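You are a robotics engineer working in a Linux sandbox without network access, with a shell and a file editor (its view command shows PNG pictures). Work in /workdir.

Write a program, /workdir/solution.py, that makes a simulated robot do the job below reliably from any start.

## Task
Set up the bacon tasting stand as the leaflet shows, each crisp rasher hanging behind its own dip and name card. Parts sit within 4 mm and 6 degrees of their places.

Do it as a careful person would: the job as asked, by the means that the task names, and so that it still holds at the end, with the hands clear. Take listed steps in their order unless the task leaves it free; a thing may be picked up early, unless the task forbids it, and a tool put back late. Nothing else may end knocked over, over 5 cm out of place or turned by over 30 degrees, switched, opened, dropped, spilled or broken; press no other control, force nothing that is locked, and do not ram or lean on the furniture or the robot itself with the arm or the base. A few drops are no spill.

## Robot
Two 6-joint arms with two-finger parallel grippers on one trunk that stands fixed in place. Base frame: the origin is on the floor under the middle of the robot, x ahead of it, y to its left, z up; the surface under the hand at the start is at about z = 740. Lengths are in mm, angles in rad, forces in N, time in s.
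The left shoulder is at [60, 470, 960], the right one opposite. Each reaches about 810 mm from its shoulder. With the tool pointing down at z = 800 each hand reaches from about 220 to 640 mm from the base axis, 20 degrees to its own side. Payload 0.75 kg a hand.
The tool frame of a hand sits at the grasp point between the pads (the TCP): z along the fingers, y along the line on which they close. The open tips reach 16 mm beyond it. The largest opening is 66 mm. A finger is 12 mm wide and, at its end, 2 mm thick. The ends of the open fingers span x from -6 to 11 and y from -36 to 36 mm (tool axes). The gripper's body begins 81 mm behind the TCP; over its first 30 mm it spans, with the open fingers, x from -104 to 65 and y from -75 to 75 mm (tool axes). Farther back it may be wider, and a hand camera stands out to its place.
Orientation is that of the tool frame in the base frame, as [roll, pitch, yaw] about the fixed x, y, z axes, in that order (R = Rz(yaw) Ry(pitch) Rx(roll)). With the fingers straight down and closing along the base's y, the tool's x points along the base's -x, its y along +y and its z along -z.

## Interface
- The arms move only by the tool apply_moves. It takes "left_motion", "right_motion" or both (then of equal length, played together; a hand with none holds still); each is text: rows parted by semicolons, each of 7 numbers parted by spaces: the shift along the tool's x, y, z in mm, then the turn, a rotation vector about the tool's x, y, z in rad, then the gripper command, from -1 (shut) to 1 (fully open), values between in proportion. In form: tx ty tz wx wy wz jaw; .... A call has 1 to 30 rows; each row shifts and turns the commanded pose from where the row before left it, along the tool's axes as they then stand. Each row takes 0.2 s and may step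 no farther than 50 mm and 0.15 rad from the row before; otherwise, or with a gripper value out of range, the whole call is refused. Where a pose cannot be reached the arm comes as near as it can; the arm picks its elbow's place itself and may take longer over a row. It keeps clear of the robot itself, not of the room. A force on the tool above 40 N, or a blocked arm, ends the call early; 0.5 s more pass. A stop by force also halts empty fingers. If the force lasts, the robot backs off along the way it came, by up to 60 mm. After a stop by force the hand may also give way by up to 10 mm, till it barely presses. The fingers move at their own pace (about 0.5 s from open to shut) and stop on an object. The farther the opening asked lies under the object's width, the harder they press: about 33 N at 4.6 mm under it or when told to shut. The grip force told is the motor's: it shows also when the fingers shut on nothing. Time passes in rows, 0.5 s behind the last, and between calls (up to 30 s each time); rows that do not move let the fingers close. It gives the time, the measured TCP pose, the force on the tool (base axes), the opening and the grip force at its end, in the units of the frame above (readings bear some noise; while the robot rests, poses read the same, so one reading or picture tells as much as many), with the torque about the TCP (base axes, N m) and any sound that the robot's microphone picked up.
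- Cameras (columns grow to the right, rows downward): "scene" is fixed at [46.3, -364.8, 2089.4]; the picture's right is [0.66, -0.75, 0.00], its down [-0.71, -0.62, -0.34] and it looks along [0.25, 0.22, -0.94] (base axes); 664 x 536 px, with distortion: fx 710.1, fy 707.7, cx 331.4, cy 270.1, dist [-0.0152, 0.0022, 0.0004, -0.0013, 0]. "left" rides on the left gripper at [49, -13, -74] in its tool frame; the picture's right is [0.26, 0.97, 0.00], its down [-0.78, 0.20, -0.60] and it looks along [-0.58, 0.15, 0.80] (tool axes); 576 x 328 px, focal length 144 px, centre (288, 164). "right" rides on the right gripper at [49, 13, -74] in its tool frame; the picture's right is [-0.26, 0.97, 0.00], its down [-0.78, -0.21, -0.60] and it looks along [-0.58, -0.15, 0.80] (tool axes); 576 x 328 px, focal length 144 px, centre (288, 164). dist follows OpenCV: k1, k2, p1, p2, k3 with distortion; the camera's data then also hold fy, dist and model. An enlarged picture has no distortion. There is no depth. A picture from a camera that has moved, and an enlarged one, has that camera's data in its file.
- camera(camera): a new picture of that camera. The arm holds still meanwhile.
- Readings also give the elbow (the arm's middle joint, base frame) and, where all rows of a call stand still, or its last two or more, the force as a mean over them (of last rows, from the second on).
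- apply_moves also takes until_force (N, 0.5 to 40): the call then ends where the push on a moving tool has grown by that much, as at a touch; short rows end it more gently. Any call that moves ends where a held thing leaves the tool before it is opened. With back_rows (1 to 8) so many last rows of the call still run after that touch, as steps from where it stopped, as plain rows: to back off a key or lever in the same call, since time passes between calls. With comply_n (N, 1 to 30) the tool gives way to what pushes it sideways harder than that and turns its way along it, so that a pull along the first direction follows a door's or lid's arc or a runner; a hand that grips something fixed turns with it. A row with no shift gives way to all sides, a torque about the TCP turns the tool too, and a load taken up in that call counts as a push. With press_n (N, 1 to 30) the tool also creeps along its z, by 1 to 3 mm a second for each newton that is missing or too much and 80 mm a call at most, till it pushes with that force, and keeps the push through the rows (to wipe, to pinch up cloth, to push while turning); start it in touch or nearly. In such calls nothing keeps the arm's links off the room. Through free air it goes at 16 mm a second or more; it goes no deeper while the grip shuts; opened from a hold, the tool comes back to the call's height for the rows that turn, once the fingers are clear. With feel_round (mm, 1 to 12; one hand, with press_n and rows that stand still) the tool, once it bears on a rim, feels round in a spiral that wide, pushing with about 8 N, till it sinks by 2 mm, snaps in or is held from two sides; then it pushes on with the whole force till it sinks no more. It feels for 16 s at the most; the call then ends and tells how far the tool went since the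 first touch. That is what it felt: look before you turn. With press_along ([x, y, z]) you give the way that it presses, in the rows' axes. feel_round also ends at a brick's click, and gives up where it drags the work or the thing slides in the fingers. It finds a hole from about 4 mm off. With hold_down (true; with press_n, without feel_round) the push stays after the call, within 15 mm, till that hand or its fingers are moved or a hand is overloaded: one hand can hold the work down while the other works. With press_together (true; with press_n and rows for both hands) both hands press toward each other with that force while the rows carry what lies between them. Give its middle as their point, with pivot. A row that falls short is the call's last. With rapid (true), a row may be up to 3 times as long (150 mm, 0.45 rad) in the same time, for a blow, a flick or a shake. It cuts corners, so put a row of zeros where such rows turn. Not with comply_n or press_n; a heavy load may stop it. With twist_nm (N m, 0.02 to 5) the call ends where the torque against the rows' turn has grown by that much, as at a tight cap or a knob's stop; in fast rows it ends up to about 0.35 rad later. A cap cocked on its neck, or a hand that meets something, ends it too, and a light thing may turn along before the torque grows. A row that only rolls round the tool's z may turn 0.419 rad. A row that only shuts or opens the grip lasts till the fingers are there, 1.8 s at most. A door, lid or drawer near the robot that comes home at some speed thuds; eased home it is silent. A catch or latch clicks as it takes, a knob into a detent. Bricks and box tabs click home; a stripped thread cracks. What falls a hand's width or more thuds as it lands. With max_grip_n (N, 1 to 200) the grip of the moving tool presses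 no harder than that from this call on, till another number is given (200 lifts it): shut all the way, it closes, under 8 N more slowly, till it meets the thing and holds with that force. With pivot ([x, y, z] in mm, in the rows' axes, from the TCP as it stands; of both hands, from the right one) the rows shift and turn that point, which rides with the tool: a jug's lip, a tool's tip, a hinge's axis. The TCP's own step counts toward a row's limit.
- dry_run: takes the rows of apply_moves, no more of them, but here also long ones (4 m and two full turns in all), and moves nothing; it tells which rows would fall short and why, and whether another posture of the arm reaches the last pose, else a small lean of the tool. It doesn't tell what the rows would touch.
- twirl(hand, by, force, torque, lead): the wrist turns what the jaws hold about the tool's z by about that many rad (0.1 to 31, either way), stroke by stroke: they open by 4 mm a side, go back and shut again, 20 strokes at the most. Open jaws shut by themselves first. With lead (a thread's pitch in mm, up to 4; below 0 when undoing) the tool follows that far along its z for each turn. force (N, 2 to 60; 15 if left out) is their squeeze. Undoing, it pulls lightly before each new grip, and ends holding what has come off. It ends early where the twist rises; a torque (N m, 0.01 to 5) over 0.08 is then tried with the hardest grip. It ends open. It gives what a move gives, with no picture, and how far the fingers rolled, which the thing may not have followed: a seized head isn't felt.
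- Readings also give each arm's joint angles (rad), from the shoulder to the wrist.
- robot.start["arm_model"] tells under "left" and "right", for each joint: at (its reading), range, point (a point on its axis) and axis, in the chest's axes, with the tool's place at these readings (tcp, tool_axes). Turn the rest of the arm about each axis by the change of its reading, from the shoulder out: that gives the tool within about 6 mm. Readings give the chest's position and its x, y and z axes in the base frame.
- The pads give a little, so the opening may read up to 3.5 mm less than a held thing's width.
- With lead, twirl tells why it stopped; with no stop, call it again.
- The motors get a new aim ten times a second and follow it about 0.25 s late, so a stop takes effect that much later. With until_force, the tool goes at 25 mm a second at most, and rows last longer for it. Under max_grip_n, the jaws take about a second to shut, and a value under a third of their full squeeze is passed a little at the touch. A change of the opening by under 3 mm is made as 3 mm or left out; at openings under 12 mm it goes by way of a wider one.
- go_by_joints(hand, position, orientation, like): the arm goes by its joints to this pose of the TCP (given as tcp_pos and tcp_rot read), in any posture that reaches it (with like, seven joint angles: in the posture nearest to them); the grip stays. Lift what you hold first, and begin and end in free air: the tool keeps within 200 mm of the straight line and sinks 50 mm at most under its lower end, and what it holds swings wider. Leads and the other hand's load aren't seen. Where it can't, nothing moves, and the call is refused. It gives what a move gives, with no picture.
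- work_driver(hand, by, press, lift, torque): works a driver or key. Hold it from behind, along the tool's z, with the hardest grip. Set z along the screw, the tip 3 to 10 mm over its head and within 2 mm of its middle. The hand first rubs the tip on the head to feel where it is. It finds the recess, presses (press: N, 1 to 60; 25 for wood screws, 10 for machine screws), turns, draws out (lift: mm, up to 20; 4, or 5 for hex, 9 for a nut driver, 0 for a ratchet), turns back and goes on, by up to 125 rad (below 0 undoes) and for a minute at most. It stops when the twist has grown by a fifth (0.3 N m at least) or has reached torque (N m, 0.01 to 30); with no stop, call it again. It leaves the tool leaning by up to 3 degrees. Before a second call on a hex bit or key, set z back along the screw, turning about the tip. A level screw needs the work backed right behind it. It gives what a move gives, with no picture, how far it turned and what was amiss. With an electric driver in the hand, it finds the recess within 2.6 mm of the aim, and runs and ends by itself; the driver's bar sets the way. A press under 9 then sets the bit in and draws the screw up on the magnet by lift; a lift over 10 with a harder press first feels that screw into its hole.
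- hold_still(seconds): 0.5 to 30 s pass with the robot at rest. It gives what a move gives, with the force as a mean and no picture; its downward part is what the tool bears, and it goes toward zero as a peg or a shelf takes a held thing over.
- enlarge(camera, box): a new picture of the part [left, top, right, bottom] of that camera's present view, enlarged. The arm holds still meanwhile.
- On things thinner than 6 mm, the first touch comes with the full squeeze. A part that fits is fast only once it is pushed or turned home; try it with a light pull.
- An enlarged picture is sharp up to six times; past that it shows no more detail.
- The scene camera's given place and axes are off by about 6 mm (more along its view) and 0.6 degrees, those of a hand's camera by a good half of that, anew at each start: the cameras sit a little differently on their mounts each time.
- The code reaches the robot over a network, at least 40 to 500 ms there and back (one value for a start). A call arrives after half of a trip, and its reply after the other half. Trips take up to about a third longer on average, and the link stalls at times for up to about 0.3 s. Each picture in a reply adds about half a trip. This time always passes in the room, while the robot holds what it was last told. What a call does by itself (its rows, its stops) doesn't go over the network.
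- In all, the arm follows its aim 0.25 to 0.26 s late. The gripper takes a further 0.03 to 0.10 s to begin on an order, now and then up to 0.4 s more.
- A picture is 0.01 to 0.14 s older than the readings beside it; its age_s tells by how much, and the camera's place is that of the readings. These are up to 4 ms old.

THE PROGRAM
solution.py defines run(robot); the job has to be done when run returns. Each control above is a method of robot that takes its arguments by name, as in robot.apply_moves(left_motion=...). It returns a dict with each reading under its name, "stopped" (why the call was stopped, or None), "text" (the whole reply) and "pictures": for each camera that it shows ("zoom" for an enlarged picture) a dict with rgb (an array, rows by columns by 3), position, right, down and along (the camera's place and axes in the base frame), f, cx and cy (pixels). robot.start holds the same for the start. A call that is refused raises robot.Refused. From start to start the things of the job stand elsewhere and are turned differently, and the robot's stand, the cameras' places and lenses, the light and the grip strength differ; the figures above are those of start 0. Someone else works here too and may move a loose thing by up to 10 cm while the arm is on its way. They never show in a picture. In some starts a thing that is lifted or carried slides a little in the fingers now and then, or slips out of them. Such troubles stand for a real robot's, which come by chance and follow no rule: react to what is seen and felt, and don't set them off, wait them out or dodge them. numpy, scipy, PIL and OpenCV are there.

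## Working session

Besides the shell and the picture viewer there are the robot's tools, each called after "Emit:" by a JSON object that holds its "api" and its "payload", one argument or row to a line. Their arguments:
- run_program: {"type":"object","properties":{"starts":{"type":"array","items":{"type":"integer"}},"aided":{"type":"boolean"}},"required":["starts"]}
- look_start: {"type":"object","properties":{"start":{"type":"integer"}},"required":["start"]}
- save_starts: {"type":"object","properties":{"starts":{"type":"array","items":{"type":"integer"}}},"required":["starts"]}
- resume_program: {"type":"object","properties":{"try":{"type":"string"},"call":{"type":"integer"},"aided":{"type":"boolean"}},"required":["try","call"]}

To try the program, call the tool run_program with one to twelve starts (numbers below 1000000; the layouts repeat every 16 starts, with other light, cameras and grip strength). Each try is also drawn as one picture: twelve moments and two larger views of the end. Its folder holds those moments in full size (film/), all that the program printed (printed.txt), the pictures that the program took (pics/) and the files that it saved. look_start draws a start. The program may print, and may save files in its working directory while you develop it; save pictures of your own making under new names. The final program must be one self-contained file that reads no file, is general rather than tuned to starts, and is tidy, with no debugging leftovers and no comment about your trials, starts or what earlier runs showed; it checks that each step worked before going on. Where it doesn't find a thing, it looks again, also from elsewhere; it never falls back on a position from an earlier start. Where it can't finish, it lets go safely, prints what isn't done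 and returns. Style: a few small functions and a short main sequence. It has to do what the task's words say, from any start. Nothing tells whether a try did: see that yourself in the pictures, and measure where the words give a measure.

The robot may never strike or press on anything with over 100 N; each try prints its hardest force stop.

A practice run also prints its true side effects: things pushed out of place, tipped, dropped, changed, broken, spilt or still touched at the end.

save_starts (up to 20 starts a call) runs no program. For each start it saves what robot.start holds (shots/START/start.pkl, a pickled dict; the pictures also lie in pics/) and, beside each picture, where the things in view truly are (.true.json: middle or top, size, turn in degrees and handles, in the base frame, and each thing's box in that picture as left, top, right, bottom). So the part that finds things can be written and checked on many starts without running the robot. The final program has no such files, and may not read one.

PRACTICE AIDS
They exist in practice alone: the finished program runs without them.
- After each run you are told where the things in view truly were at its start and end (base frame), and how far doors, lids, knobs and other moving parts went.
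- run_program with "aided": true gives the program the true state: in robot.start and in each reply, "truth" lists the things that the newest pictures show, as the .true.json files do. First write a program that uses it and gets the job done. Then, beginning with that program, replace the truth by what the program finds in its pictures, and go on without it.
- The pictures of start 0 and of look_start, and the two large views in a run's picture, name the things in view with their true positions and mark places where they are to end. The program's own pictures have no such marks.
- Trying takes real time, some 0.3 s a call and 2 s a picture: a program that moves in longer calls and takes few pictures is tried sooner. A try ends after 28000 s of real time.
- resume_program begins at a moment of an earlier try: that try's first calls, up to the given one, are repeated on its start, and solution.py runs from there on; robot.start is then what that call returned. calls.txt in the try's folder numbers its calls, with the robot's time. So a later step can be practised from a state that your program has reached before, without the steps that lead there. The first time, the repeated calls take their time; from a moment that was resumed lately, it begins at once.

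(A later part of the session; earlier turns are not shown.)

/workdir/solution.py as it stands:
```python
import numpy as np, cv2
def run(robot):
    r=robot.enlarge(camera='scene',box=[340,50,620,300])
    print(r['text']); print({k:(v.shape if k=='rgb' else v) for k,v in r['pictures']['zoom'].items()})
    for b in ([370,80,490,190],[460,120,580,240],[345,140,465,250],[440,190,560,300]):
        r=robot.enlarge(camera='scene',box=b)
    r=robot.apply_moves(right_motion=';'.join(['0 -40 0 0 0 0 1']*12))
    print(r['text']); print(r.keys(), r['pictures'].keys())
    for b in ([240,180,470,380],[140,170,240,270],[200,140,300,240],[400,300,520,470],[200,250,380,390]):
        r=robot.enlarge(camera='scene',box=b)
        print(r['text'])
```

Emit:
{"api": "run_program", "payload": {
  "starts": [0],
  "aided": true
}}

```text
start 0: the program ran to its end; ended at 6 s after 11 calls; force stops 0; side effects: none; picture: runs/003_start0/film.png
truly, at the start (base frame, mm): walnut tasting stand middle [418.0, -85.0, 758.0], turned -86.0 degrees; brass post middle [254.0, 251.0, 829.0], turned -85.0 degrees; brass post middle [258.0, 198.0, 829.0], turned -85.0 degrees; bacon rail middle [256.0, -50.0, 747.0], turned 96.0 degrees; crisp maple rasher middle [397.0, -377.0, 815.0], turned 7.0 degrees; mustard cup middle [435.0, 298.0, 758.0], turned 74.0 degrees; maple name card middle [481.0, 194.0, 774.0], turned -82.0 degrees; crisp pepper rasher middle [274.0, -391.0, 815.0], turned 7.0 degrees; barbecue sauce cup middle [358.0, 374.0, 758.0], turned -95.0 degrees; pepper name card middle [386.0, 180.0, 774.0], turned -82.0 degrees; crisp chilli rasher middle [458.0, -370.0, 815.0], turned 7.0 degrees; ketchup cup middle [333.0, 298.0, 758.0], turned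 80.0 degrees; chilli name card middle [434.0, 187.0, 774.0], turned -82.0 degrees; crisp herb rasher middle [335.0, -384.0, 815.0], turned 7.0 degrees; herb dip cup middle [528.0, 303.0, 758.0], turned -90.0 degrees; herb name card middle [339.0, 173.0, 774.0], turned -82.0 degrees
truly, at the end (base frame, mm): walnut tasting stand middle [418.0, -85.0, 758.0], turned -86.0 degrees; brass post middle [254.0, 251.0, 829.0], turned -85.0 degrees; brass post middle [258.0, 198.0, 829.0], turned -85.0 degrees; bacon rail middle [256.0, -50.0, 747.0], turned 96.0 degrees; crisp maple rasher middle [397.0, -377.0, 815.0], turned 7.0 degrees; mustard cup middle [435.0, 298.0, 758.0], turned 74.0 degrees; maple name card middle [481.0, 194.0, 774.0], turned -82.0 degrees; crisp pepper rasher middle [274.0, -391.0, 815.0], turned 7.0 degrees; barbecue sauce cup middle [358.0, 374.0, 758.0], turned -95.0 degrees; pepper name card middle [386.0, 180.0, 774.0], turned -82.0 degrees; crisp chilli rasher middle [458.0, -370.0, 815.0], turned 7.0 degrees; ketchup cup middle [333.0, 298.0, 758.0], turned 80.0 degrees; chilli name card middle [434.0, 187.0, 774.0], turned -82.0 degrees; crisp herb rasher middle [335.0, -384.0, 815.0], turned 7.0 degrees; herb dip cup middle [528.0, 303.0, 758.0], turned -90.0 degrees; herb name card middle [339.0, 173.0, 774.0], turned -82.0 degrees
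2.13 times; it has an f, cx and cy of its own
{'position': array([  46.3, -364.8, 2089.4]), 'right': array([ 0.6592, -0.7519,  0.    ]), 'down': array([-0.7078, -0.6206, -0.3374]), 'along': array([ 0.2537,  0.2225, -0.9413]), 'f': 1510.1, 'cx': 14.1, 'cy': 472.2, 'age_s': 0.055, 'rgb': (536, 664, 3)}
time_s: 4.5
left_tcp_pos: [421.1, 324.7, 1008.2]
left_tcp_rot: [3.137, -0.019, 3.138]
left_force: [-1.4, 1.5, -0.5]
left_ft_torque: [0.0, -0.03, -0.01]
left_finger_gap: 65.9
left_grasp_force: 0.1
left_joint angles: [0.382, 0.124, 0.0, 1.588, 0.002, 1.449, 0.379]
left_elbow: [149.1, 434.0, 1250.0]
right_tcp_pos: [282.0, -533.5, 1055.0]
right_tcp_rot: [3.131, -0.017, -3.135]
right_force: [-5.2, 2.1, -4.5]
right_ft_torque: [0.11, 0.11, -0.16]
right_finger_gap: 65.9
right_grasp_force: 0.0
right_joint angles: [-0.283, -0.41, 0.0, 1.995, 0.005, 1.58, -0.29]
right_elbow: [-2.9, -452.0, 1259.2]
right joints allow a turn about the tool's z of: [3.316, -2.618]
chest position: [0.1, 0.1, 960.1]
chest axes: [[1.0, 0.0, 0.0], [0.0, 1.0, 0.0], [0.0, 0.0, 1.0]]
dict_keys(['stopped', 'text', 'time_s', 'left_tcp_pos', 'left_tcp_rot', 'left_force', 'left_ft_torque', 'left_finger_gap', 'left_grasp_force', 'left_joint angles', 'left_elbow', 'right_tcp_pos', 'right_tcp_rot', 'right_force', 'right_ft_torque', 'right_finger_gap', 'right_grasp_force', 'right_joint angles', 'right_elbow', "right joints allow a turn about the tool's z of", 'chest position', 'chest axes', 'truth', 'pictures']) dict_keys([])
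2.67 times; it has an f, cx and cy of its own
5.34 times; it has an f, cx and cy of its own
5.34 times; it has an f, cx and cy of its own
3.14 times; it has an f, cx and cy of its own
3.69 times; it has an f, cx and cy of its own
```

```bash
cd /workdir; ls -R runs/003_start0; cat runs/003_start0/calls.txt; python3 - <<'E'
import cv2,glob,numpy as np
fs=sorted(glob.glob('runs/003_start0/pics/*zoom*.png'))
print(fs)
a=[cv2.imread(f) for f in fs]
cv2.imwrite('tmp/a.png',np.vstack([np.hstack(a[1:3]),np.hstack(a[3:5])]))
cv2.imwrite('tmp/b.png',np.vstack([np.hstack(a[5:7]),np.hstack(a[7:9])]))
E
```

```text
runs/003_start0:
calls.txt
film
film.png
pics
printed.txt
solution.py

runs/003_start0/film:
00_0s.png
01_0s.png
02_0s.png
03_5s.png
04_5s.png
05_5s.png
06_5s.png
07_5s.png
08_5s.png
09_6s.png
10_6s.png
11_6s.png

runs/003_start0/pics:
000_left.json
000_left.png
000_right.json
000_right.png
000_scene.json
000_scene.png
001_zoom.json
001_zoom.png
002_zoom.json
002_zoom.png
003_zoom.json
003_zoom.png
004_zoom.json
004_zoom.png
005_zoom.json
005_zoom.png
007_zoom.json
007_zoom.png
008_zoom.json
008_zoom.png
009_zoom.json
009_zoom.png
011_zoom.json
011_zoom.png
012_zoom.json
012_zoom.png
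1 0.1 s enlarge
2 0.5 s enlarge
3 0.7 s enlarge
4 1.0 s enlarge
5 1.3 s enlarge
6 4.5 s apply_moves
7 4.7 s enlarge
8 5.0 s enlarge
9 5.3 s enlarge
10 5.6 s enlarge
11 5.9 s enlarge
['runs/003_start0/pics/001_zoom.png', 'runs/003_start0/pics/002_zoom.png', 'runs/003_start0/pics/003_zoom.png', 'runs/003_start0/pics/004_zoom.png', 'runs/003_start0/pics/005_zoom.png', 'runs/003_start0/pics/007_zoom.png', 'runs/003_start0/pics/008_zoom.png', 'runs/003_start0/pics/009_zoom.png', 'runs/003_start0/pics/011_zoom.png', 'runs/003_start0/pics/012_zoom.png']
```

View /workdir/tmp/a.png

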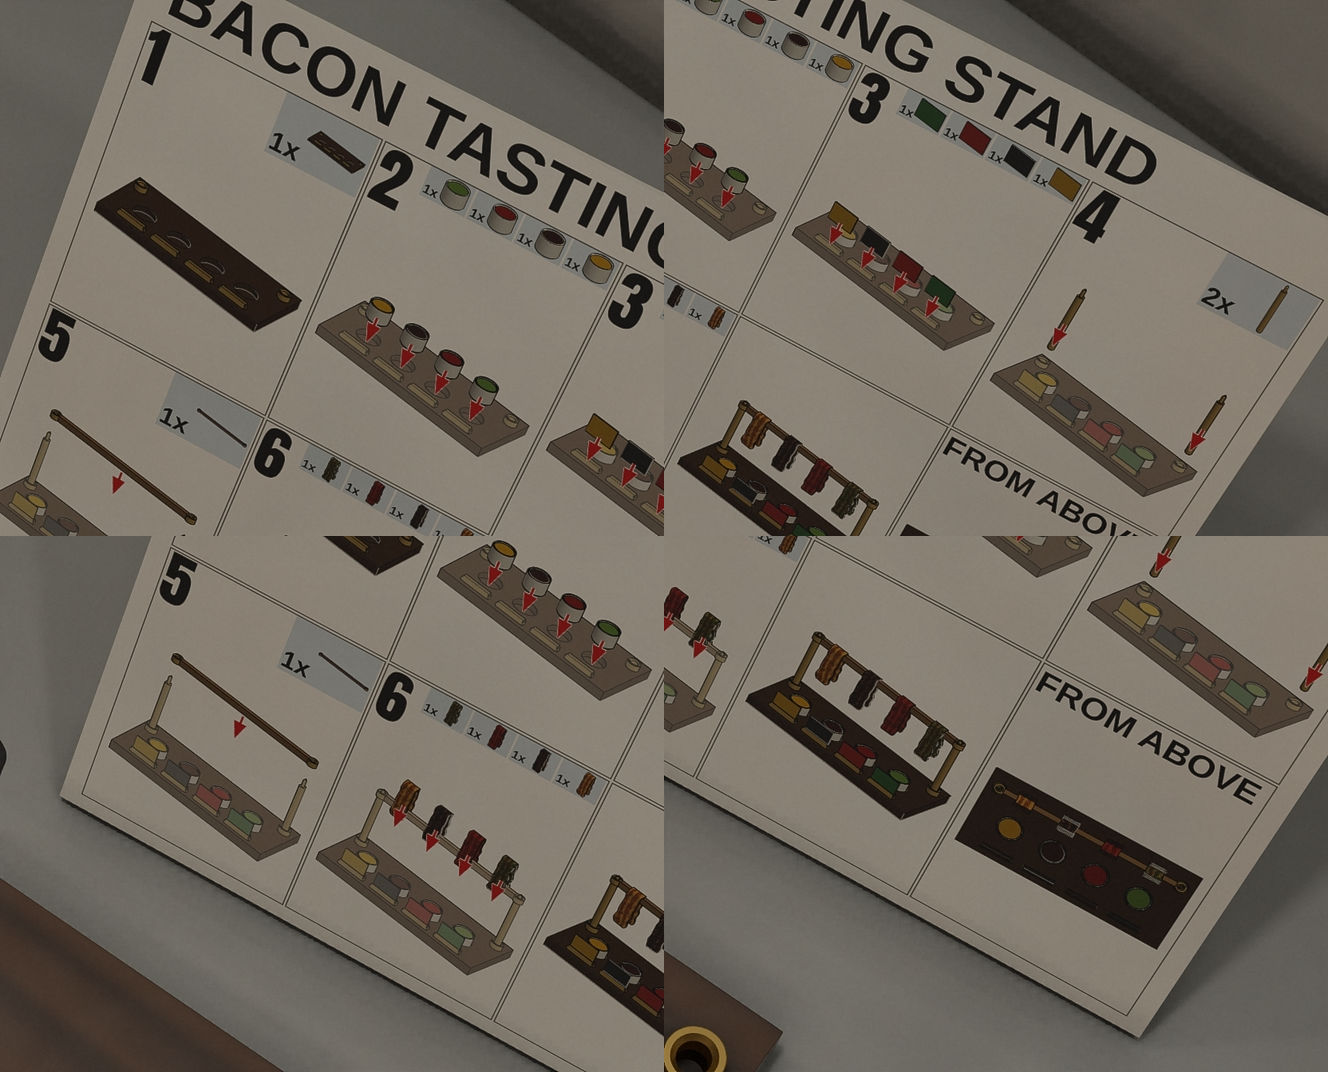

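View /workdir/tmp/b.png

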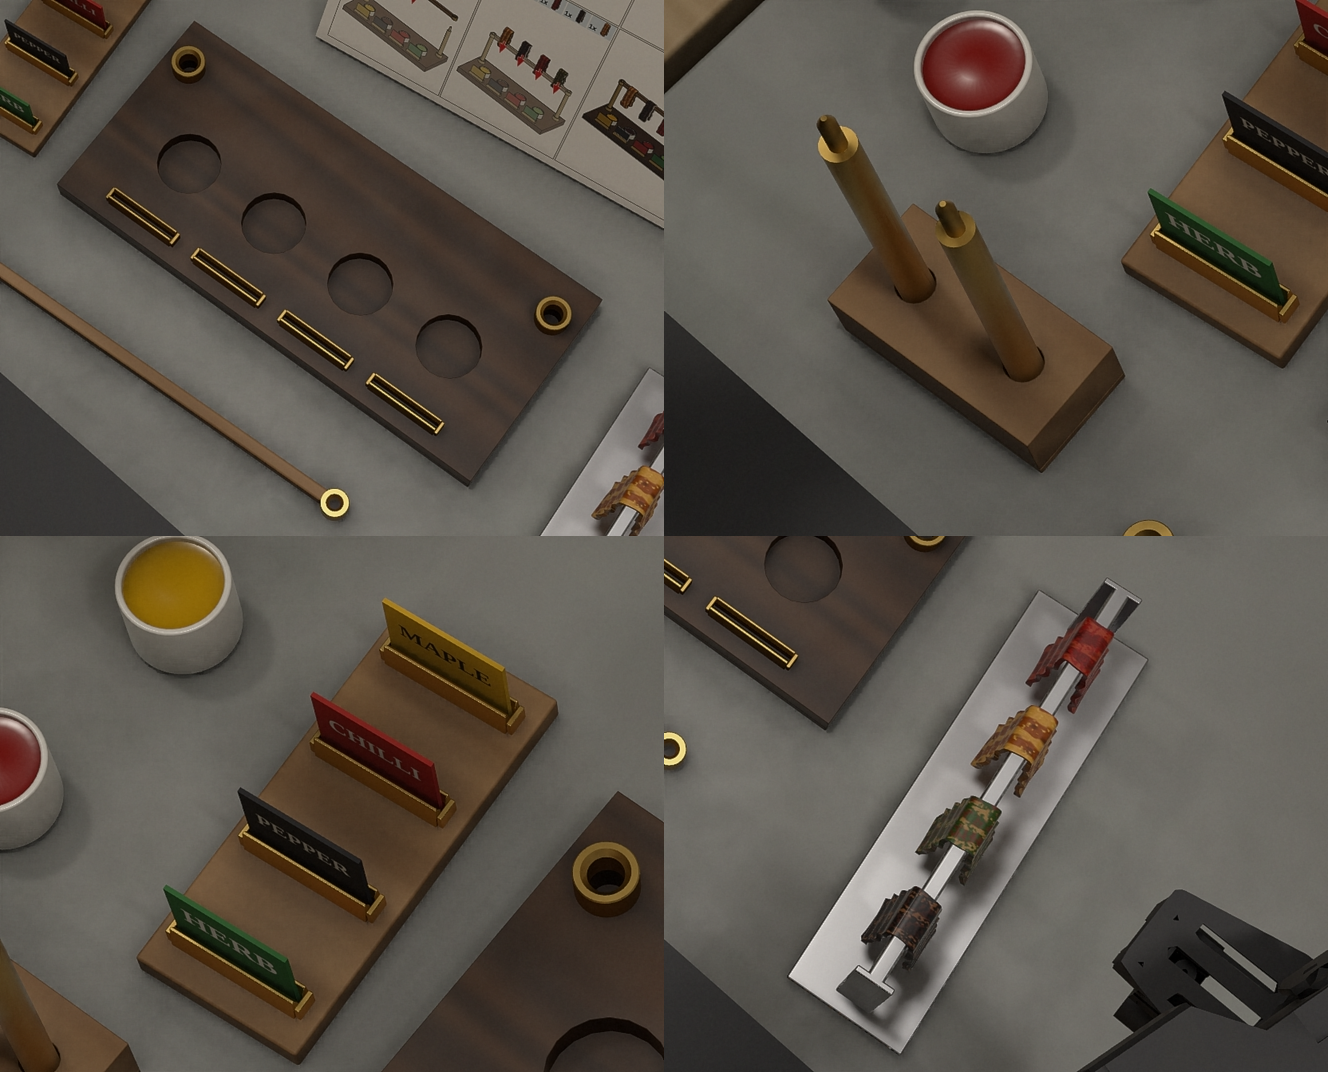

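View /workdir/runs/003_start0/film.png

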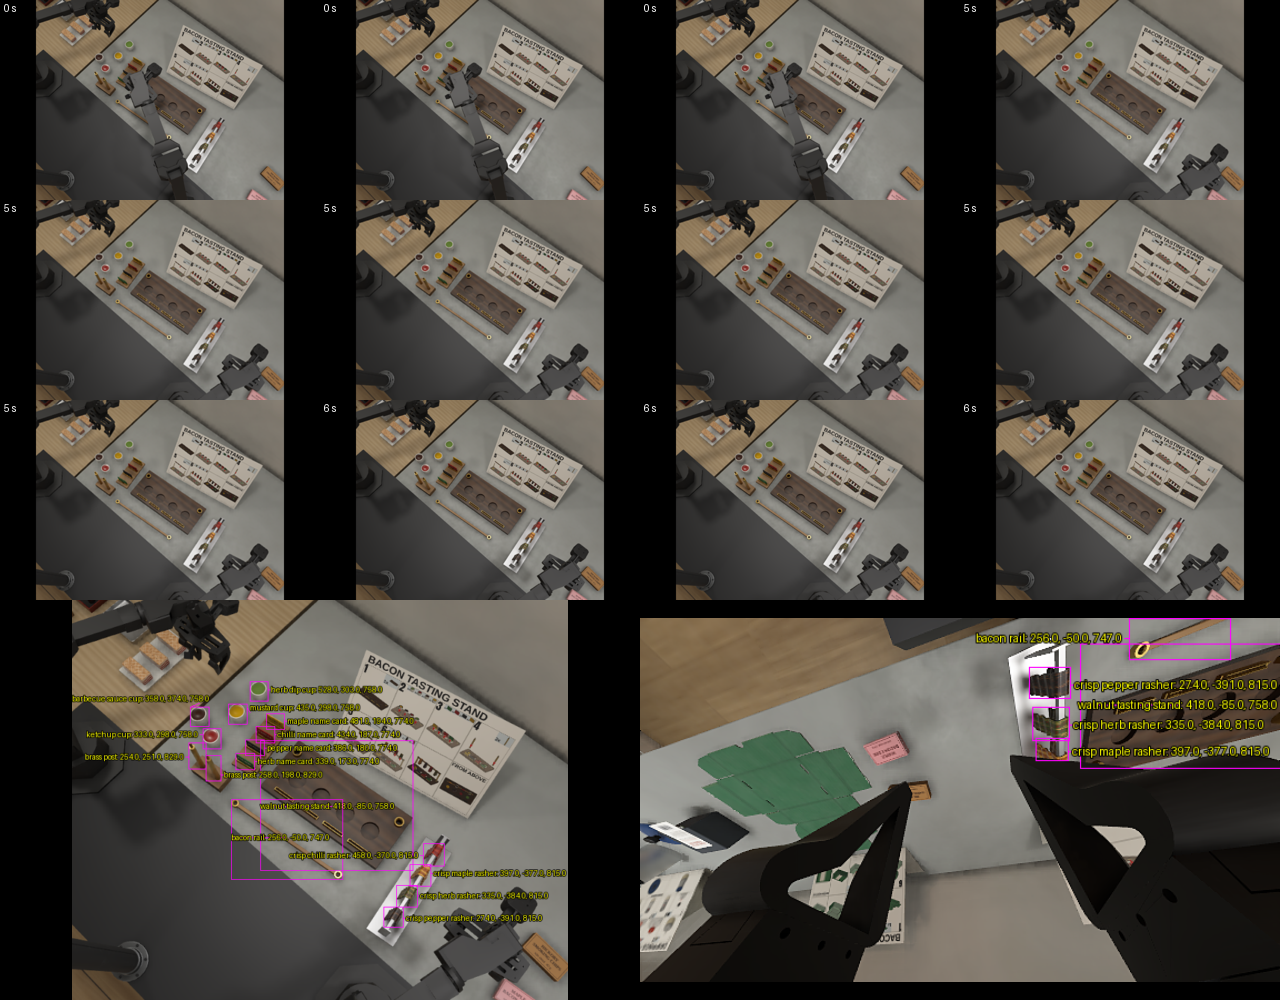

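```bash
cd /workdir; mkdir -p dev; cat > dev/plib.py <<'E'
import numpy as np, cv2, pickle, time
from scipy.spatial.transform import Rotation as Rot
np.set_printoptions(precision=2,suppress=True,linewidth=160)
def pose(R,p):
    T=np.eye(4);T[:3,:3]=R;T[:3,3]=p;return T
def read(r,s): return pose(Rot.from_euler('xyz',r[s+'_tcp_rot']).as_matrix(),r[s+'_tcp_pos'])
def rv(R): return Rot.from_matrix(R).as_rotvec()
def RV(v): return Rot.from_rotvec(v).as_matrix()
DOWN=np.diag([-1.,1,-1])
def tool(p,yaw=0,tilt=0,spin=0):
    return pose(RV([0,0,np.radians(yaw)])@RV([0,-np.radians(tilt),0])@DOWN@RV([0,0,np.radians(spin)]),p)
def rows(A,B,jaw,step=30,turn=0.12):
    w=rv(A[:3,:3].T@B[:3,:3]);d=B[:3,3]-A[:3,3]
    n=max(1,int(np.ceil(max(np.linalg.norm(d)/step,np.linalg.norm(w)/turn))))
    out=[]
    for i in range(n):
        R=A[:3,:3]@RV(w*i/n)
        out.append(' '.join('%.5f'%v for v in [*(R.T@d/n),*(w/n),jaw]))
    return out
class Arm:
    def __init__(s,robot,side):
        s.robot=robot;s.side=side;s.r=robot.start;s.cmd=read(s.r,side);s.jaw=1
    def go(s,T,jaw=None,step=30,**k):
        if jaw is not None:s.jaw=jaw
        rr=rows(s.cmd,T,s.jaw,step)
        for i in range(0,len(rr),30):
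            s.r=s.robot.apply_moves(**{s.side+'_motion':';'.join(rr[i:i+30])},**k)
        s.cmd=T.copy()
        return s.r
    def now(s): return read(s.r,s.side)
    def show(s,tag=''):
        N=s.now();print(tag,'t',s.r['time_s'],'cmd',s.cmd[:3,3],'err',N[:3,3]-s.cmd[:3,3],'rot',np.degrees(rv(N[:3,:3]@s.cmd[:3,:3].T)),'F',s.r[s.side+'_force'],'q',s.r[s.side+'_joint angles'],s.r['stopped'])
E
cat dev/plib.py > solution.py; cat >> solution.py <<'E'
def run(robot):
    a=Arm(robot,'right')
    a.show('start')
    for i in range(4):
        a.go(a.cmd);a.show('zero')
    a.go(tool([420,-200,900]));a.show('far')
    for i in range(3):
        a.go(a.cmd);a.show('zero')
    for ax in range(3):
        for sg in (1,-1):
            for i in range(6):
                T=a.cmd.copy();T[ax,3]+=sg*1.5;a.go(T);a.show('step%d'%ax)
    print(robot.dry_run(right_motion='0 0 -10 0 0 0 1; -400 0 0 0 0 0 1'))
    t=time.time()
    r=robot.camera(camera='right');print(r['text'],r.keys(),time.time()-t)
    r=robot.enlarge(camera='right',box=[144,0,432,164]);print(r['text'],{k:(v.shape if k=='rgb' else v) for k,v in r['pictures']['zoom'].items()},time.time()-t)
    r=robot.enlarge(camera='right',box=[240,110,336,165]);print(r['text'],time.time()-t)
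    r=robot.enlarge(camera='right',box=[0,0,576,328]);print(r['text'],time.time()-t)
E
```

```text
(no output)
```

Emit:
{"api": "run_program", "payload": {
  "starts": [0],
  "aided": true
}}

```text
start 0: the program ran to its end; ended at 42 s after 49 calls; force stops 0; side effects: none; picture: runs/004_start0/film.png
truly, at the start (base frame, mm): walnut tasting stand middle [418.0, -85.0, 758.0], turned -86.0 degrees; brass post middle [254.0, 251.0, 829.0], turned -85.0 degrees; brass post middle [258.0, 198.0, 829.0], turned -85.0 degrees; bacon rail middle [256.0, -50.0, 747.0], turned 96.0 degrees; crisp maple rasher middle [397.0, -377.0, 815.0], turned 7.0 degrees; mustard cup middle [435.0, 298.0, 758.0], turned 74.0 degrees; maple name card middle [481.0, 194.0, 774.0], turned -82.0 degrees; crisp pepper rasher middle [274.0, -391.0, 815.0], turned 7.0 degrees; barbecue sauce cup middle [358.0, 374.0, 758.0], turned -95.0 degrees; pepper name card middle [386.0, 180.0, 774.0], turned -82.0 degrees; crisp chilli rasher middle [458.0, -370.0, 815.0], turned 7.0 degrees; ketchup cup middle [333.0, 298.0, 758.0], turned 80.0 degrees; chilli name card middle [434.0, 187.0, 774.0], turned -82.0 degrees; crisp herb rasher middle [335.0, -384.0, 815.0], turned 7.0 degrees; herb dip cup middle [528.0, 303.0, 758.0], turned -90.0 degrees; herb name card middle [339.0, 173.0, 774.0], turned -82.0 degrees
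truly, at the end (base frame, mm): walnut tasting stand middle [418.0, -85.0, 758.0], turned -86.0 degrees; brass post middle [254.0, 251.0, 829.0], turned -85.0 degrees; brass post middle [258.0, 198.0, 829.0], turned -85.0 degrees; bacon rail middle [256.0, -50.0, 747.0], turned 96.0 degrees; crisp maple rasher middle [397.0, -377.0, 815.0], turned 7.0 degrees; mustard cup middle [435.0, 298.0, 758.0], turned 74.0 degrees; maple name card middle [481.0, 194.0, 774.0], turned -82.0 degrees; crisp pepper rasher middle [274.0, -391.0, 815.0], turned 7.0 degrees; barbecue sauce cup middle [358.0, 374.0, 758.0], turned -95.0 degrees; pepper name card middle [386.0, 180.0, 774.0], turned -82.0 degrees; crisp chilli rasher middle [458.0, -370.0, 815.0], turned 7.0 degrees; ketchup cup middle [333.0, 298.0, 758.0], turned 80.0 degrees; chilli name card middle [434.0, 187.0, 774.0], turned -82.0 degrees; crisp herb rasher middle [335.0, -384.0, 815.0], turned 7.0 degrees; herb dip cup middle [528.0, 303.0, 758.0], turned -90.0 degrees; herb name card middle [339.0, 173.0, 774.0], turned -82.0 degrees
829.0], 'size': [14.0, 14.0, 171.0], 'yaw': -85.0, 'tilt': 0, 'foot_top_z': [744.0, 915.0]}, {'name': 'bacon rail', 'centre': [256.0, -50.0, 747.0], 'size': [358.0, 20.0, 14.0], 'yaw': 96.0, 'tilt': 0, 'foot_top_z': [740.0, 754.0]}, {'name': 'crisp maple rasher', 'centre': [397.0, -377.0, 815.0], 'size': [30.0, 34.0, 88.0], 'yaw': 7.0, 'tilt': 0, 'foot_top_z': [771.0, 859.0]}, {'name': 'mustard cup', 'centre': [435.0, 298.0, 758.0], 'size': [46.0, 46.0, 36.0], 'yaw': 74.0, 'tilt': 0, 'foot_top_z': [740.0, 776.0]}, {'name': 'maple name card', 'centre': [481.0, 194.0, 774.0], 'size': [56.0, 2.0, 44.0], 'yaw': -82.0, 'tilt': 0, 'foot_top_z': [752.0, 796.0]}, {'name': 'crisp pepper rasher',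 'centre': [274.0, -391.0, 815.0], 'size': [30.0, 34.0, 88.0], 'yaw': 7.0, 'tilt': 0, 'foot_top_z': [771.0, 859.0]}, {'name': 'barbecue sauce cup', 'centre': [358.0, 374.0, 758.0], 'size': [46.0, 46.0, 36.0], 'yaw': -95.0, 'tilt': 0, 'foot_top_z': [740.0, 776.0]}, {'name': 'pepper name card', 'centre': [386.0, 180.0, 774.0], 'size': [56.0, 2.0, 44.0], 'yaw': -82.0, 'tilt': 0, 'foot_top_z': [752.0, 796.0]}, {'name': 'crisp chilli rasher', 'centre': [458.0, -370.0, 815.0], 'size': [30.0, 34.0, 88.0], 'yaw': 7.0, 'tilt': 0, 'foot_top_z': [771.0, 859.0]}, {'name': 'ketchup cup', 'centre': [333.0, 298.0, 758.0], 'size': [46.0, 46.0, 36.0], 'yaw': 80.0, 'tilt': 0, 'foot_top_z': [740.0, 776.0]}, {'name': 'chilli name card', 'centre': [434.0, 187.0, 774.0], 'size': [56.0, 2.0, 44.0], 'yaw': -82.0, 'tilt': 0, 'foot_top_z': [752.0, 796.0]}, {'name': 'crisp herb rasher', 'centre': [335.0, -384.0, 815.0], 'size': [30.0, 34.0, 88.0], 'yaw': 7.0, 'tilt': 0, 'foot_top_z': [771.0, 859.0]}, {'name': 'herb dip cup', 'centre': [528.0, 303.0, 758.0], 'size': [46.0, 46.0, 36.0], 'yaw': -90.0, 'tilt': 0, 'foot_top_z': [740.0, 776.0]}, {'name': 'herb name card', 'centre': [339.0, 173.0, 774.0], 'size': [56.0, 2.0, 44.0], 'yaw': -82.0, 'tilt': 0, 'foot_top_z': [752.0, 796.0]}], 'pictures': {}}
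taken dict_keys(['stopped', 'text', 'taken', 'truth', 'pictures']) 1.4052507877349854
2.00 times; it has an f, cx and cy of its own {'position': array([ 372.3, -184.7,  974.7]), 'right': array([0.26, 0.97, 0.01]), 'down': array([ 0.78, -0.21,  0.59]), 'along': array([ 0.58, -0.15, -0.8 ]), 'f': 288.8, 'cx': 288.0, 'cy': 328.0, 'age_s': 0.034, 'rgb': (328, 576, 3)} 2.5950303077697754
5.96 times; it has an f, cx and cy of its own 3.612579822540283
1.00 times; it has an f, cx and cy of its own 4.710256338119507
```

```bash
cd /workdir; cut -c1-420 runs/004_start0/printed.txt | sed 's/ q .*//' | head -48; python3 - <<'E'
import cv2,glob,numpy as np
fs=sorted(glob.glob('runs/004_start0/pics/*.png'))[3:]
print(fs)
a=[cv2.imread(f) for f in fs]
cv2.imwrite('tmp/a.png',np.vstack([np.hstack(a[0:2]),np.hstack(a[2:4])]))
E
```

```text
start t 0.0 cmd [ 282.6  -56.4 1051.4] err [0. 0. 0.] rot [0. 0. 0.] F [-0.1, -0.7, -0.6]
zero t 0.8 cmd [ 282.6  -56.4 1051.4] err [ 0.2  0.3 -0.1] rot [ 0.17 -0.11 -0.  ] F [3.7, 6.8, 3.5]
zero t 1.8 cmd [ 282.6  -56.4 1051.4] err [ 0.2  0.3 -0.2] rot [ 0.17 -0.11 -0.  ] F [2.5, 5.3, 3.9]
zero t 2.6 cmd [ 282.6  -56.4 1051.4] err [ 0.2  0.3 -0.2] rot [ 0.06 -0.11 -0.  ] F [4.1, 6.3, 2.6]
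zero t 3.6 cmd [ 282.6  -56.4 1051.4] err [ 0.2  0.2 -0.3] rot [ 0.06 -0.11 -0.  ] F [3.6, 5.8, 2.8]
far t 6.0 cmd [ 420. -200.  900.] err [0.  4.8 5.4] rot [ 0.78 -0.17 -0.43] F [0.4, 0.7, 3.1]
zero t 6.9 cmd [ 420. -200.  900.] err [0.2 4.7 4.5] rot [ 0.72 -0.17 -0.38] F [-0.6, 0.6, 2.8]
zero t 7.8 cmd [ 420. -200.  900.] err [0.1 4.6 4.3] rot [ 0.72 -0.17 -0.38] F [0.0, 0.6, 3.0]
zero t 8.7 cmd [ 420. -200.  900.] err [0.1 4.6 4.2] rot [ 0.72 -0.17 -0.38] F [-0.3, -0.1, 3.3]
step0 t 9.6 cmd [ 421.5 -200.   900. ] err [-1.5  4.5  4. ] rot [ 0.72 -0.12 -0.38] F [0.0, 0.3, 2.8]
step0 t 10.5 cmd [ 423. -200.  900.] err [-3.1  4.2  2.5] rot [ 0.61 -0.   -0.21] F [-3.3, -1.4, 2.9]
step0 t 11.4 cmd [ 424.5 -200.   900. ] err [-4.1  3.4  1.6] rot [ 0.49  0.11 -0.21] F [-7.3, -4.1, 0.1]
step0 t 12.4 cmd [ 426. -200.  900.] err [-4.5  2.7  0.4] rot [ 0.32  0.29 -0.21] F [-8.6, -5.0, -0.4]
step0 t 13.3 cmd [ 427.5 -200.   900. ] err [-4.8  2.5  1.1] rot [ 0.26  0.4  -0.21] F [-10.0, -6.9, -1.2]
step0 t 14.1 cmd [ 429. -200.  900.] err [-4.9  2.1  0.7] rot [ 0.26  0.4  -0.21] F [-10.5, -6.6, -0.3]
step0 t 15.1 cmd [ 427.5 -200.   900. ] err [-3.2  2.1  0.8] rot [ 0.32  0.29 -0.21] F [-4.4, -2.3, 1.3]
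step0 t 15.9 cmd [ 426. -200.  900.] err [-1.4  2.4  0.9] rot [ 0.38  0.17 -0.21] F [3.6, 3.5, 1.7]
step0 t 16.8 cmd [ 424.5 -200.   900. ] err [0.  2.3 0.5] rot [ 0.38  0.17 -0.21] F [5.6, 4.0, 1.3]
step0 t 17.7 cmd [ 423. -200.  900.] err [ 0.5  1.6 -1.4] rot [ 0.32  0.29 -0.21] F [8.1, 5.1, 1.0]
step0 t 18.6 cmd [ 421.5 -200.   900. ] err [ 1.   0.6 -3.2] rot [ 0.21  0.52 -0.21] F [9.5, 6.6, 0.1]
step0 t 19.5 cmd [ 420. -200.  900.] err [ 1.2  0.8 -4.4] rot [ 0.09  0.63 -0.09] F [10.8, 5.9, 0.0]
step1 t 20.4 cmd [ 420.  -198.5  900. ] err [-0.2  0.1 -4.7] rot [ 0.09  0.63 -0.09] F [5.2, 2.4, -1.7]
step1 t 21.3 cmd [ 420. -197.  900.] err [-0.6 -1.3 -4.6] rot [-0.03  0.69 -0.09] F [1.0, -0.4, -3.1]
step1 t 22.2 cmd [ 420.  -195.5  900. ] err [-1.6 -1.8 -4.6] rot [-0.03  0.69 -0.09] F [-2.5, -2.5, -2.3]
step1 t 23.1 cmd [ 420. -194.  900.] err [-1.5 -3.1 -4.5] rot [-0.03  0.69 -0.09] F [-3.9, -3.4, -3.1]
step1 t 24.0 cmd [ 420.  -192.5  900. ] err [-1.2 -3.1 -3.1] rot [ 0.09  0.63 -0.02] F [-6.1, -5.4, -1.8]
step1 t 24.9 cmd [ 420. -191.  900.] err [-1.5 -3.5 -2.4] rot [ 0.09  0.63 -0.02] F [-6.9, -5.9, -2.4]
step1 t 25.8 cmd [ 420.  -192.5  900. ] err [-0.8 -1.2 -1.6] rot [0.32 0.4  0.03] F [-1.6, -1.6, -0.4]
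step1 t 26.7 cmd [ 420. -194.  900.] err [-0.7  0.4 -1.6] rot [0.32 0.4  0.03] F [2.2, 2.2, 0.2]
step1 t 27.6 cmd [ 420.  -195.5  900. ] err [-0.9  2.  -2.3] rot [ 0.32  0.29 -0.02] F [7.3, 5.7, 0.8]
step1 t 28.5 cmd [ 420. -197.  900.] err [-0.9  3.5 -2.4] rot [ 0.32  0.29 -0.02] F [6.4, 6.5, 0.1]
step1 t 29.4 cmd [ 420.  -198.5  900. ] err [-1.1  3.1 -3.2] rot [ 0.21  0.52 -0.15] F [7.5, 7.6, -0.6]
step1 t 30.3 cmd [ 420. -200.  900.] err [-1.   3.7 -4. ] rot [ 0.21  0.52 -0.15] F [8.5, 8.2, 0.0]
step2 t 31.2 cmd [ 420.  -200.   901.5] err [-0.7  2.8 -5.5] rot [ 0.21  0.63 -0.15] F [10.4, 7.8, -1.8]
step2 t 32.1 cmd [ 420. -200.  903.] err [-1.4  2.3 -5.6] rot [ 0.09  0.63 -0.15] F [8.2, 7.1, -1.7]
step2 t 33.0 cmd [ 420.  -200.   904.5] err [-2.1  1.7 -6.5] rot [ 0.03  0.8  -0.09] F [6.5, 5.8, -2.6]
step2 t 33.9 cmd [ 420. -200.  906.] err [-2.3  1.4 -7.8] rot [-0.09  0.92 -0.09] F [5.3, 4.7, -4.7]
step2 t 34.8 cmd [ 420.  -200.   907.5] err [-3.1  1.  -7.9] rot [-0.09  1.03 -0.09] F [4.1, 5.1, -4.6]
step2 t 35.7 cmd [ 420. -200.  909.] err [-3.8  0.4 -9.2] rot [-0.32  1.2  -0.09] F [-0.3, 1.0, -5.7]
step2 t 36.6 cmd [ 420.  -200.   907.5] err [-3.4  0.7 -7.4] rot [-0.2   1.09 -0.09] F [0.0, 0.5, -3.8]
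step2 t 37.5 cmd [ 420. -200.  906.] err [-2.3  1.1 -5.7] rot [-0.03  0.8  -0.15] F [3.2, 4.0, -1.9]
step2 t 38.3 cmd [ 420.  -200.   904.5] err [-1.9  1.4 -4.1] rot [ 0.09  0.69 -0.09] F [3.1, 3.1, -0.5]
step2 t 39.2 cmd [ 420. -200.  903.] err [-1.1  2.  -2.5] rot [ 0.32  0.4  -0.09] F [5.5, 4.7, 0.6]
step2 t 40.1 cmd [ 420.  -200.   901.5] err [-0.6  2.3 -1. ] rot [ 0.38  0.29 -0.09] F [5.8, 5.3, -0.3]
step2 t 41.0 cmd [ 420. -200.  900.] err [0.1 2.8 0.4] rot [ 0.49  0.11 -0.09] F [4.0, 3.7, 1.6]
{'stopped': None, 'text': 'right hand would fall short: row 2 (row 2: the arm is stretched; short by 240.0 mm and 0.0 rad; no clear posture reaches the last pose from here)', 'right hand would fall short': 'row 2 (row 2: the arm is stretched; short by 240.0 mm and 0.0 rad; no clear posture reaches the last pose from here)', 'truth': [{'name': 'walnut tasting stand', 'centre': [418.0, -85.0, 758.0], 'size': [380.0, 17
taken dict_keys(['stopped', 'text', 'taken', 'truth', 'pictures']) 1.4052507877349854
2.00 times; it has an f, cx and cy of its own {'position': array([ 372.3, -184.7,  974.7]), 'right': array([0.26, 0.97, 0.01]), 'down': array([ 0.78, -0.21,  0.59]), 'along': array([ 0.58, -0.15, -0.8 ]), 'f': 288.8, 'cx': 288.0, 'cy': 328.0, 'age_s': 0.034, 'rgb': (328, 576, 3)} 2.5950303077697754
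['runs/004_start0/pics/053_right.png', 'runs/004_start0/pics/054_zoom.png', 'runs/004_start0/pics/055_zoom.png', 'runs/004_start0/pics/056_zoom.png']
```

View /workdir/tmp/a.png

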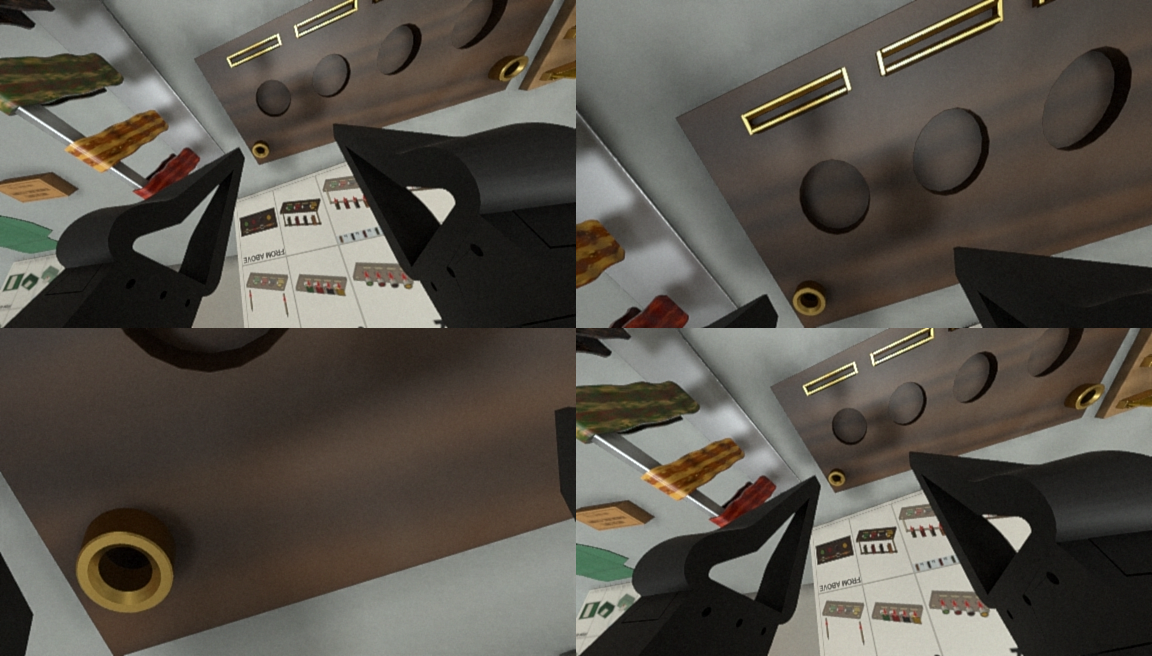

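```bash
cd /workdir; cat >> dev/plib.py <<'E'
LOG=[]
def snap(robot,arm,cam,box=None,tag=''):
    r=robot.enlarge(camera=cam,box=[int(v) for v in box]) if box is not None else robot.camera(camera=cam)
    p=dict(r['pictures']['zoom' if box is not None else cam]);p['cam']=cam;p['tag']=tag
    if arm is not None:
        p['r']={k:v for k,v in arm.r.items() if k not in('pictures','truth','text')};p['cmd']=arm.cmd.copy()
    p['truth']=r.get('truth');LOG.append(p);return p
def proj(p,P):
    d=np.atleast_2d(P)-p['position'];z=d@p['along']
    return np.stack([d@p['right']/z*p['f']+p['cx'],d@p['down']/z*p['f']+p['cy']],1)
def look(robot,arm,P,zoom,tag=''):
    u,v=proj(robot.start['pictures']['scene'],np.array(P,float))[0]
    w,h=332/zoom,268/zoom
    u=np.clip(u,w,664-w);v=np.clip(v,h,536-h)
    return snap(robot,arm,'scene',[u-w,v-h,u+w,v+h],tag)
def save(): pickle.dump(LOG,open('log.pkl','wb'))
def thing(r,n): return [t for t in r['truth'] if n in t['name']][0]
E
cat dev/plib.py > solution.py; cat >> solution.py <<'E'
def run(robot):
    a=Arm(robot,'right');b=Arm(robot,'left')
    a.go(tool([300,-620,1050]));b.go(tool([300,600,1050]))
    snap(robot,a,'scene')
    S=robot.start
    st=thing(S,'stand');c=np.array(st['centre']);y=np.radians(st['yaw']);ex=np.array([np.cos(y),np.sin(y),0])
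    look(robot,a,c,2.4,'stand')
    for k in(-130,0,130): look(robot,a,c+k*ex,5,'stand')
    rl=thing(S,'rail');y=np.radians(rl['yaw']);ex=np.array([np.cos(y),np.sin(y),0])
    for k in(-140,140): look(robot,a,np.array(rl['centre'])+k*ex,6,'rail')
    for n in('post','herb name','maple name','ketchup','pepper rasher','maple rasher'):
        look(robot,a,thing(S,n)['centre'],6,n)
    look(robot,a,[700,c[1]-100,880],2,'leaflet')
    for p,yaw,tilt in (((0,-60,130),0,0),((0,-60,130),40,0),((0,0,130),50,25),((0,60,130),50,45),((0,-100,70),0,0),((0,-100,70),30,30),((-40,-100,120),-40,0),((20,-20,90),10,20)):
        T=tool(c+p,yaw,tilt)
        U=T.copy();U[2,3]=1000;a.go(U);a.go(T);a.go(T);a.show()
        snap(robot,a,'right',[0,0,576,328],'stand');snap(robot,a,'right',[144,0,432,164],'stand')
    save()
E
```

```text
(no output)
```

Emit:
{"api": "run_program", "payload": {
  "starts": [0,13],
  "aided": true
}}

```text
start 0: the program ran to its end; ended at 56 s after 56 calls; force stops 0; side effects: none; picture: runs/005_start0/film.png
truly, at the start (base frame, mm): walnut tasting stand middle [418.0, -85.0, 758.0], turned -86.0 degrees; brass post middle [254.0, 251.0, 829.0], turned -85.0 degrees; brass post middle [258.0, 198.0, 829.0], turned -85.0 degrees; bacon rail middle [256.0, -50.0, 747.0], turned 96.0 degrees; crisp maple rasher middle [397.0, -377.0, 815.0], turned 7.0 degrees; mustard cup middle [435.0, 298.0, 758.0], turned 74.0 degrees; maple name card middle [481.0, 194.0, 774.0], turned -82.0 degrees; crisp pepper rasher middle [274.0, -391.0, 815.0], turned 7.0 degrees; barbecue sauce cup middle [358.0, 374.0, 758.0], turned -95.0 degrees; pepper name card middle [386.0, 180.0, 774.0], turned -82.0 degrees; crisp chilli rasher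 middle [458.0, -370.0, 815.0], turned 7.0 degrees; ketchup cup middle [333.0, 298.0, 758.0], turned 80.0 degrees; chilli name card middle [434.0, 187.0, 774.0], turned -82.0 degrees; crisp herb rasher middle [335.0, -384.0, 815.0], turned 7.0 degrees; herb dip cup middle [528.0, 303.0, 758.0], turned -90.0 degrees; herb name card middle [339.0, 173.0, 774.0], turned -82.0 degrees
truly, at the end (base frame, mm): walnut tasting stand middle [418.0, -85.0, 758.0], turned -86.0 degrees; brass post middle [254.0, 251.0, 829.0], turned -85.0 degrees; brass post middle [258.0, 198.0, 829.0], turned -85.0 degrees; bacon rail middle [256.0, -50.0, 747.0], turned 96.0 degrees; crisp maple rasher middle [397.0, -377.0, 815.0], turned 7.0 degrees; mustard cup middle [435.0, 298.0, 758.0], turned 74.0 degrees; maple name card middle [481.0, 194.0, 774.0], turned -82.0 degrees; crisp pepper rasher middle [274.0, -391.0, 815.0], turned 7.0 degrees; barbecue sauce cup middle [358.0, 374.0, 758.0], turned -95.0 degrees; pepper name card middle [386.0, 180.0, 774.0], turned -82.0 degrees; crisp chilli rasher middle [458.0, -370.0, 815.0], turned 7.0 degrees; ketchup cup middle [333.0, 298.0, 758.0], turned 80.0 degrees; chilli name card middle [434.0, 187.0, 774.0], turned -82.0 degrees; crisp herb rasher middle [335.0, -384.0, 815.0], turned 7.0 degrees; herb dip cup middle [528.0, 303.0, 758.0], turned -90.0 degrees; herb name card middle [339.0, 173.0, 774.0], turned -82.0 degrees
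 t 18.1 cmd [ 418. -145.  888.] err [ 3.6 -0.4  6.2] rot [ 0.89 -0.12 -0.09] F [1.8, 0.2, 3.7] q [0.728, 0.517, 0.0, 1.386, 0.012, 1.229, 0.724] None
 t 23.1 cmd [ 418. -145.  888.] err [1.3 1.3 6.4] rot [ 1.05 -0.32 -0.71] F [2.5, 1.3, 3.4] q [0.733, 0.511, 0.0, 1.393, 0.01, 1.222, 0.044] None
 t 27.8 cmd [418. -85. 888.] err [ 1.2 -0.1  9.6] rot [ 0.78 -0.29 -0.5 ] F [0.8, 2.1, 3.7] q [0.808, 0.401, 0.0, 1.637, 0.049, 0.656, -0.089] None
 t 32.5 cmd [418. -25. 888.] err [ 3.4 -1.2  7.3] rot [ 0.75 -0.23  0.13] F [2.9, 0.0, 3.8] q [0.89, 0.443, 0.0, 1.731, -0.056, 0.171, 0.07] None
 t 38.5 cmd [ 418. -185.  828.] err [1.8 0.4 5.3] rot [ 0.72 -0.4   0.21] F [2.0, 0.9, 3.5] q [0.668, 0.522, 0.0, 1.6, 0.005, 1.007, 0.661] None
 t 44.0 cmd [ 418. -185.  828.] err [2.5 0.2 8.2] rot [ 0.79 -0.23 -0.07] F [1.9, 0.8, 4.1] q [0.707, 0.325, 0.0, 2.056, -0.354, 0.248, 0.508] None
 t 50.0 cmd [ 378. -185.  878.] err [1.3 2.8 7.7] rot [ 1.03 -0.34  0.2 ] F [1.5, 1.5, 3.9] q [0.73, 0.351, 0.0, 1.689, 0.01, 1.084, 1.417] None
 t 55.8 cmd [ 438. -105.  848.] err [1.1 1.2 6.6] rot [ 0.78 -0.21 -0.24] F [1.4, 2.2, 3.6] q [0.848, 0.545, 0.0, 1.525, -0.295, 0.803, 0.855] None

start 13: the program ran to its end; ended at 55 s after 56 calls; force stops 0; side effects: none; picture: runs/005_start13/film.png
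truly, at the start (base frame, mm): walnut tasting stand middle [446.0, -115.0, 758.0], turned -88.0 degrees; brass post middle [314.0, 175.0, 829.0], turned -77.0 degrees; brass post middle [326.0, 123.0, 829.0], turned -77.0 degrees; bacon rail middle [320.0, -185.0, 747.0], turned -90.0 degrees; crisp maple rasher middle [569.0, -494.0, 815.0], turned -24.0 degrees; mustard cup middle [566.0, 302.0, 758.0], turned 168.0 degrees; maple name card middle [553.0, 197.0, 774.0], turned -87.0 degrees; crisp pepper rasher middle [456.0, -444.0, 815.0], turned -24.0 degrees; barbecue sauce cup middle [694.0, 273.0, 758.0], turned -160.0 degrees; pepper name card middle [457.0, 193.0, 774.0], turned -87.0 degrees; crisp chilli rasher middle [626.0, -519.0, 815.0], turned -24.0 degrees; ketchup cup middle [452.0, 318.0, 758.0], turned 80.0 degrees; chilli name card middle [505.0, 195.0, 774.0], turned -87.0 degrees; crisp herb rasher middle [513.0, -469.0, 815.0], turned -24.0 degrees; herb dip cup middle [689.0, 137.0, 758.0], turned -36.0 degrees; herb name card middle [409.0, 191.0, 774.0], turned -87.0 degrees
truly, at the end (base frame, mm): walnut tasting stand middle [446.0, -115.0, 758.0], turned -88.0 degrees; brass post middle [314.0, 175.0, 829.0], turned -77.0 degrees; brass post middle [326.0, 123.0, 829.0], turned -77.0 degrees; bacon rail middle [320.0, -185.0, 747.0], turned -90.0 degrees; crisp maple rasher middle [569.0, -494.0, 815.0], turned -24.0 degrees; mustard cup middle [566.0, 302.0, 758.0], turned 168.0 degrees; maple name card middle [553.0, 197.0, 774.0], turned -87.0 degrees; crisp pepper rasher middle [456.0, -444.0, 815.0], turned -24.0 degrees; barbecue sauce cup middle [694.0, 273.0, 758.0], turned -160.0 degrees; pepper name card middle [457.0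, 193.0, 774.0], turned -87.0 degrees; crisp chilli rasher middle [626.0, -519.0, 815.0], turned -24.0 degrees; ketchup cup middle [452.0, 318.0, 758.0], turned 80.0 degrees; chilli name card middle [505.0, 195.0, 774.0], turned -87.0 degrees; crisp herb rasher middle [513.0, -469.0, 815.0], turned -24.0 degrees; herb dip cup middle [689.0, 137.0, 758.0], turned -36.0 degrees; herb name card middle [409.0, 191.0, 774.0], turned -87.0 degrees
 t 17.6 cmd [ 446. -175.  888.] err [1.5 1.1 4.9] rot [ 0.78 -0.11 -0.03] F [1.6, 0.2, 3.4] q [0.648, 0.525, 0.0, 1.375, 0.01, 1.232, 0.644] None
 t 22.3 cmd [ 446. -175.  888.] err [-0.5  1.3  4.5] rot [ 0.74 -0.13 -0.43] F [1.0, -0.6, 4.2] q [0.651, 0.52, 0.0, 1.384, 0.01, 1.229, -0.044] None
 t 26.9 cmd [ 446. -115.  888.] err [1.6 0.6 6.2] rot [ 0.91 -0.05 -0.15] F [2.6, 0.4, 5.0] q [0.714, 0.41, 0.0, 1.635, 0.122, 0.658, -0.234] None
 t 31.4 cmd [446. -55. 888.] err [1.5 1.7 7. ] rot [ 0.57  0.08 -0.15] F [1.3, 0.8, 5.0] q [0.803, 0.436, 0.0, 1.742, 0.291, 0.18, -0.33] None
 t 37.3 cmd [ 446. -215.  828.] err [3.  3.8 5. ] rot [ 0.78 -0.28  0.32] F [2.4, 1.3, 4.0] q [0.583, 0.546, 0.0, 1.559, 0.01, 1.026, 0.572] None
 t 42.6 cmd [ 446. -215.  828.] err [2.  2.7 5.5] rot [ 0.75 -0.26 -0.1 ] F [2.7, -0.6, 3.6] q [0.6, 0.344, 0.0, 2.035, -0.14, 0.232, 0.206] None
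 t 48.5 cmd [ 406. -215.  878.] err [0.4 2.6 6.5] rot [ 1.1  -0.25  0.37] F [1.5, 2.2, 3.8] q [0.634, 0.36, 0.0, 1.681, 0.016, 1.087, 1.318] None
 t 54.2 cmd [ 466. -135.  848.] err [1.6 2.  7.4] rot [ 0.77 -0.15 -0.24] F [1.6, 1.0, 3.3] q [0.759, 0.541, 0.0, 1.531, -0.262, 0.784, 0.749] None
```

```bash
cd /workdir; ls runs/005_start13; cat > dev/util.py <<'E'
import pickle,cv2,numpy as np
np.set_printoptions(precision=2,suppress=True,linewidth=170)
def load(d): return pickle.load(open(f'/workdir/runs/{d}/log.pkl','rb'))
def sheet(ims,cols,name='a',scale=1):
    h=max(i.shape[0] for i in ims);w=max(i.shape[1] for i in ims)
    n=(len(ims)+cols-1)//cols
    S=np.zeros((n*h,cols*w,3),np.uint8)
    for k,i in enumerate(ims):
        S[k//cols*h:k//cols*h+i.shape[0],k%cols*w:k%cols*w+i.shape[1]]=i
    if scale!=1:S=cv2.resize(S,None,fx=scale,fy=scale,interpolation=cv2.INTER_AREA if scale<1 else cv2.INTER_CUBIC)
    cv2.imwrite(f'/workdir/tmp/{name}.png',S[:,:,::-1])
def gam(i,g=0.65): return (255*(i/255.)**g).astype(np.uint8)
E
cd dev; python3 - <<'E'
from util import *
L=load('005_start13')
print([p['tag'] for p in L])
sheet([gam(L[i]['rgb']) for i in (4,6,7,8,10,12)],3)
E
```

```text
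calls.txt
film
film.png
log.pkl
pics
printed.txt
solution.py
['', 'stand', 'stand', 'stand', 'stand', 'rail', 'rail', 'post', 'herb name', 'maple name', 'ketchup', 'pepper rasher', 'maple rasher', 'leaflet', 'stand', 'stand', 'stand', 'stand', 'stand', 'stand', 'stand', 'stand', 'stand', 'stand', 'stand', 'stand', 'stand', 'stand', 'stand', 'stand']
```

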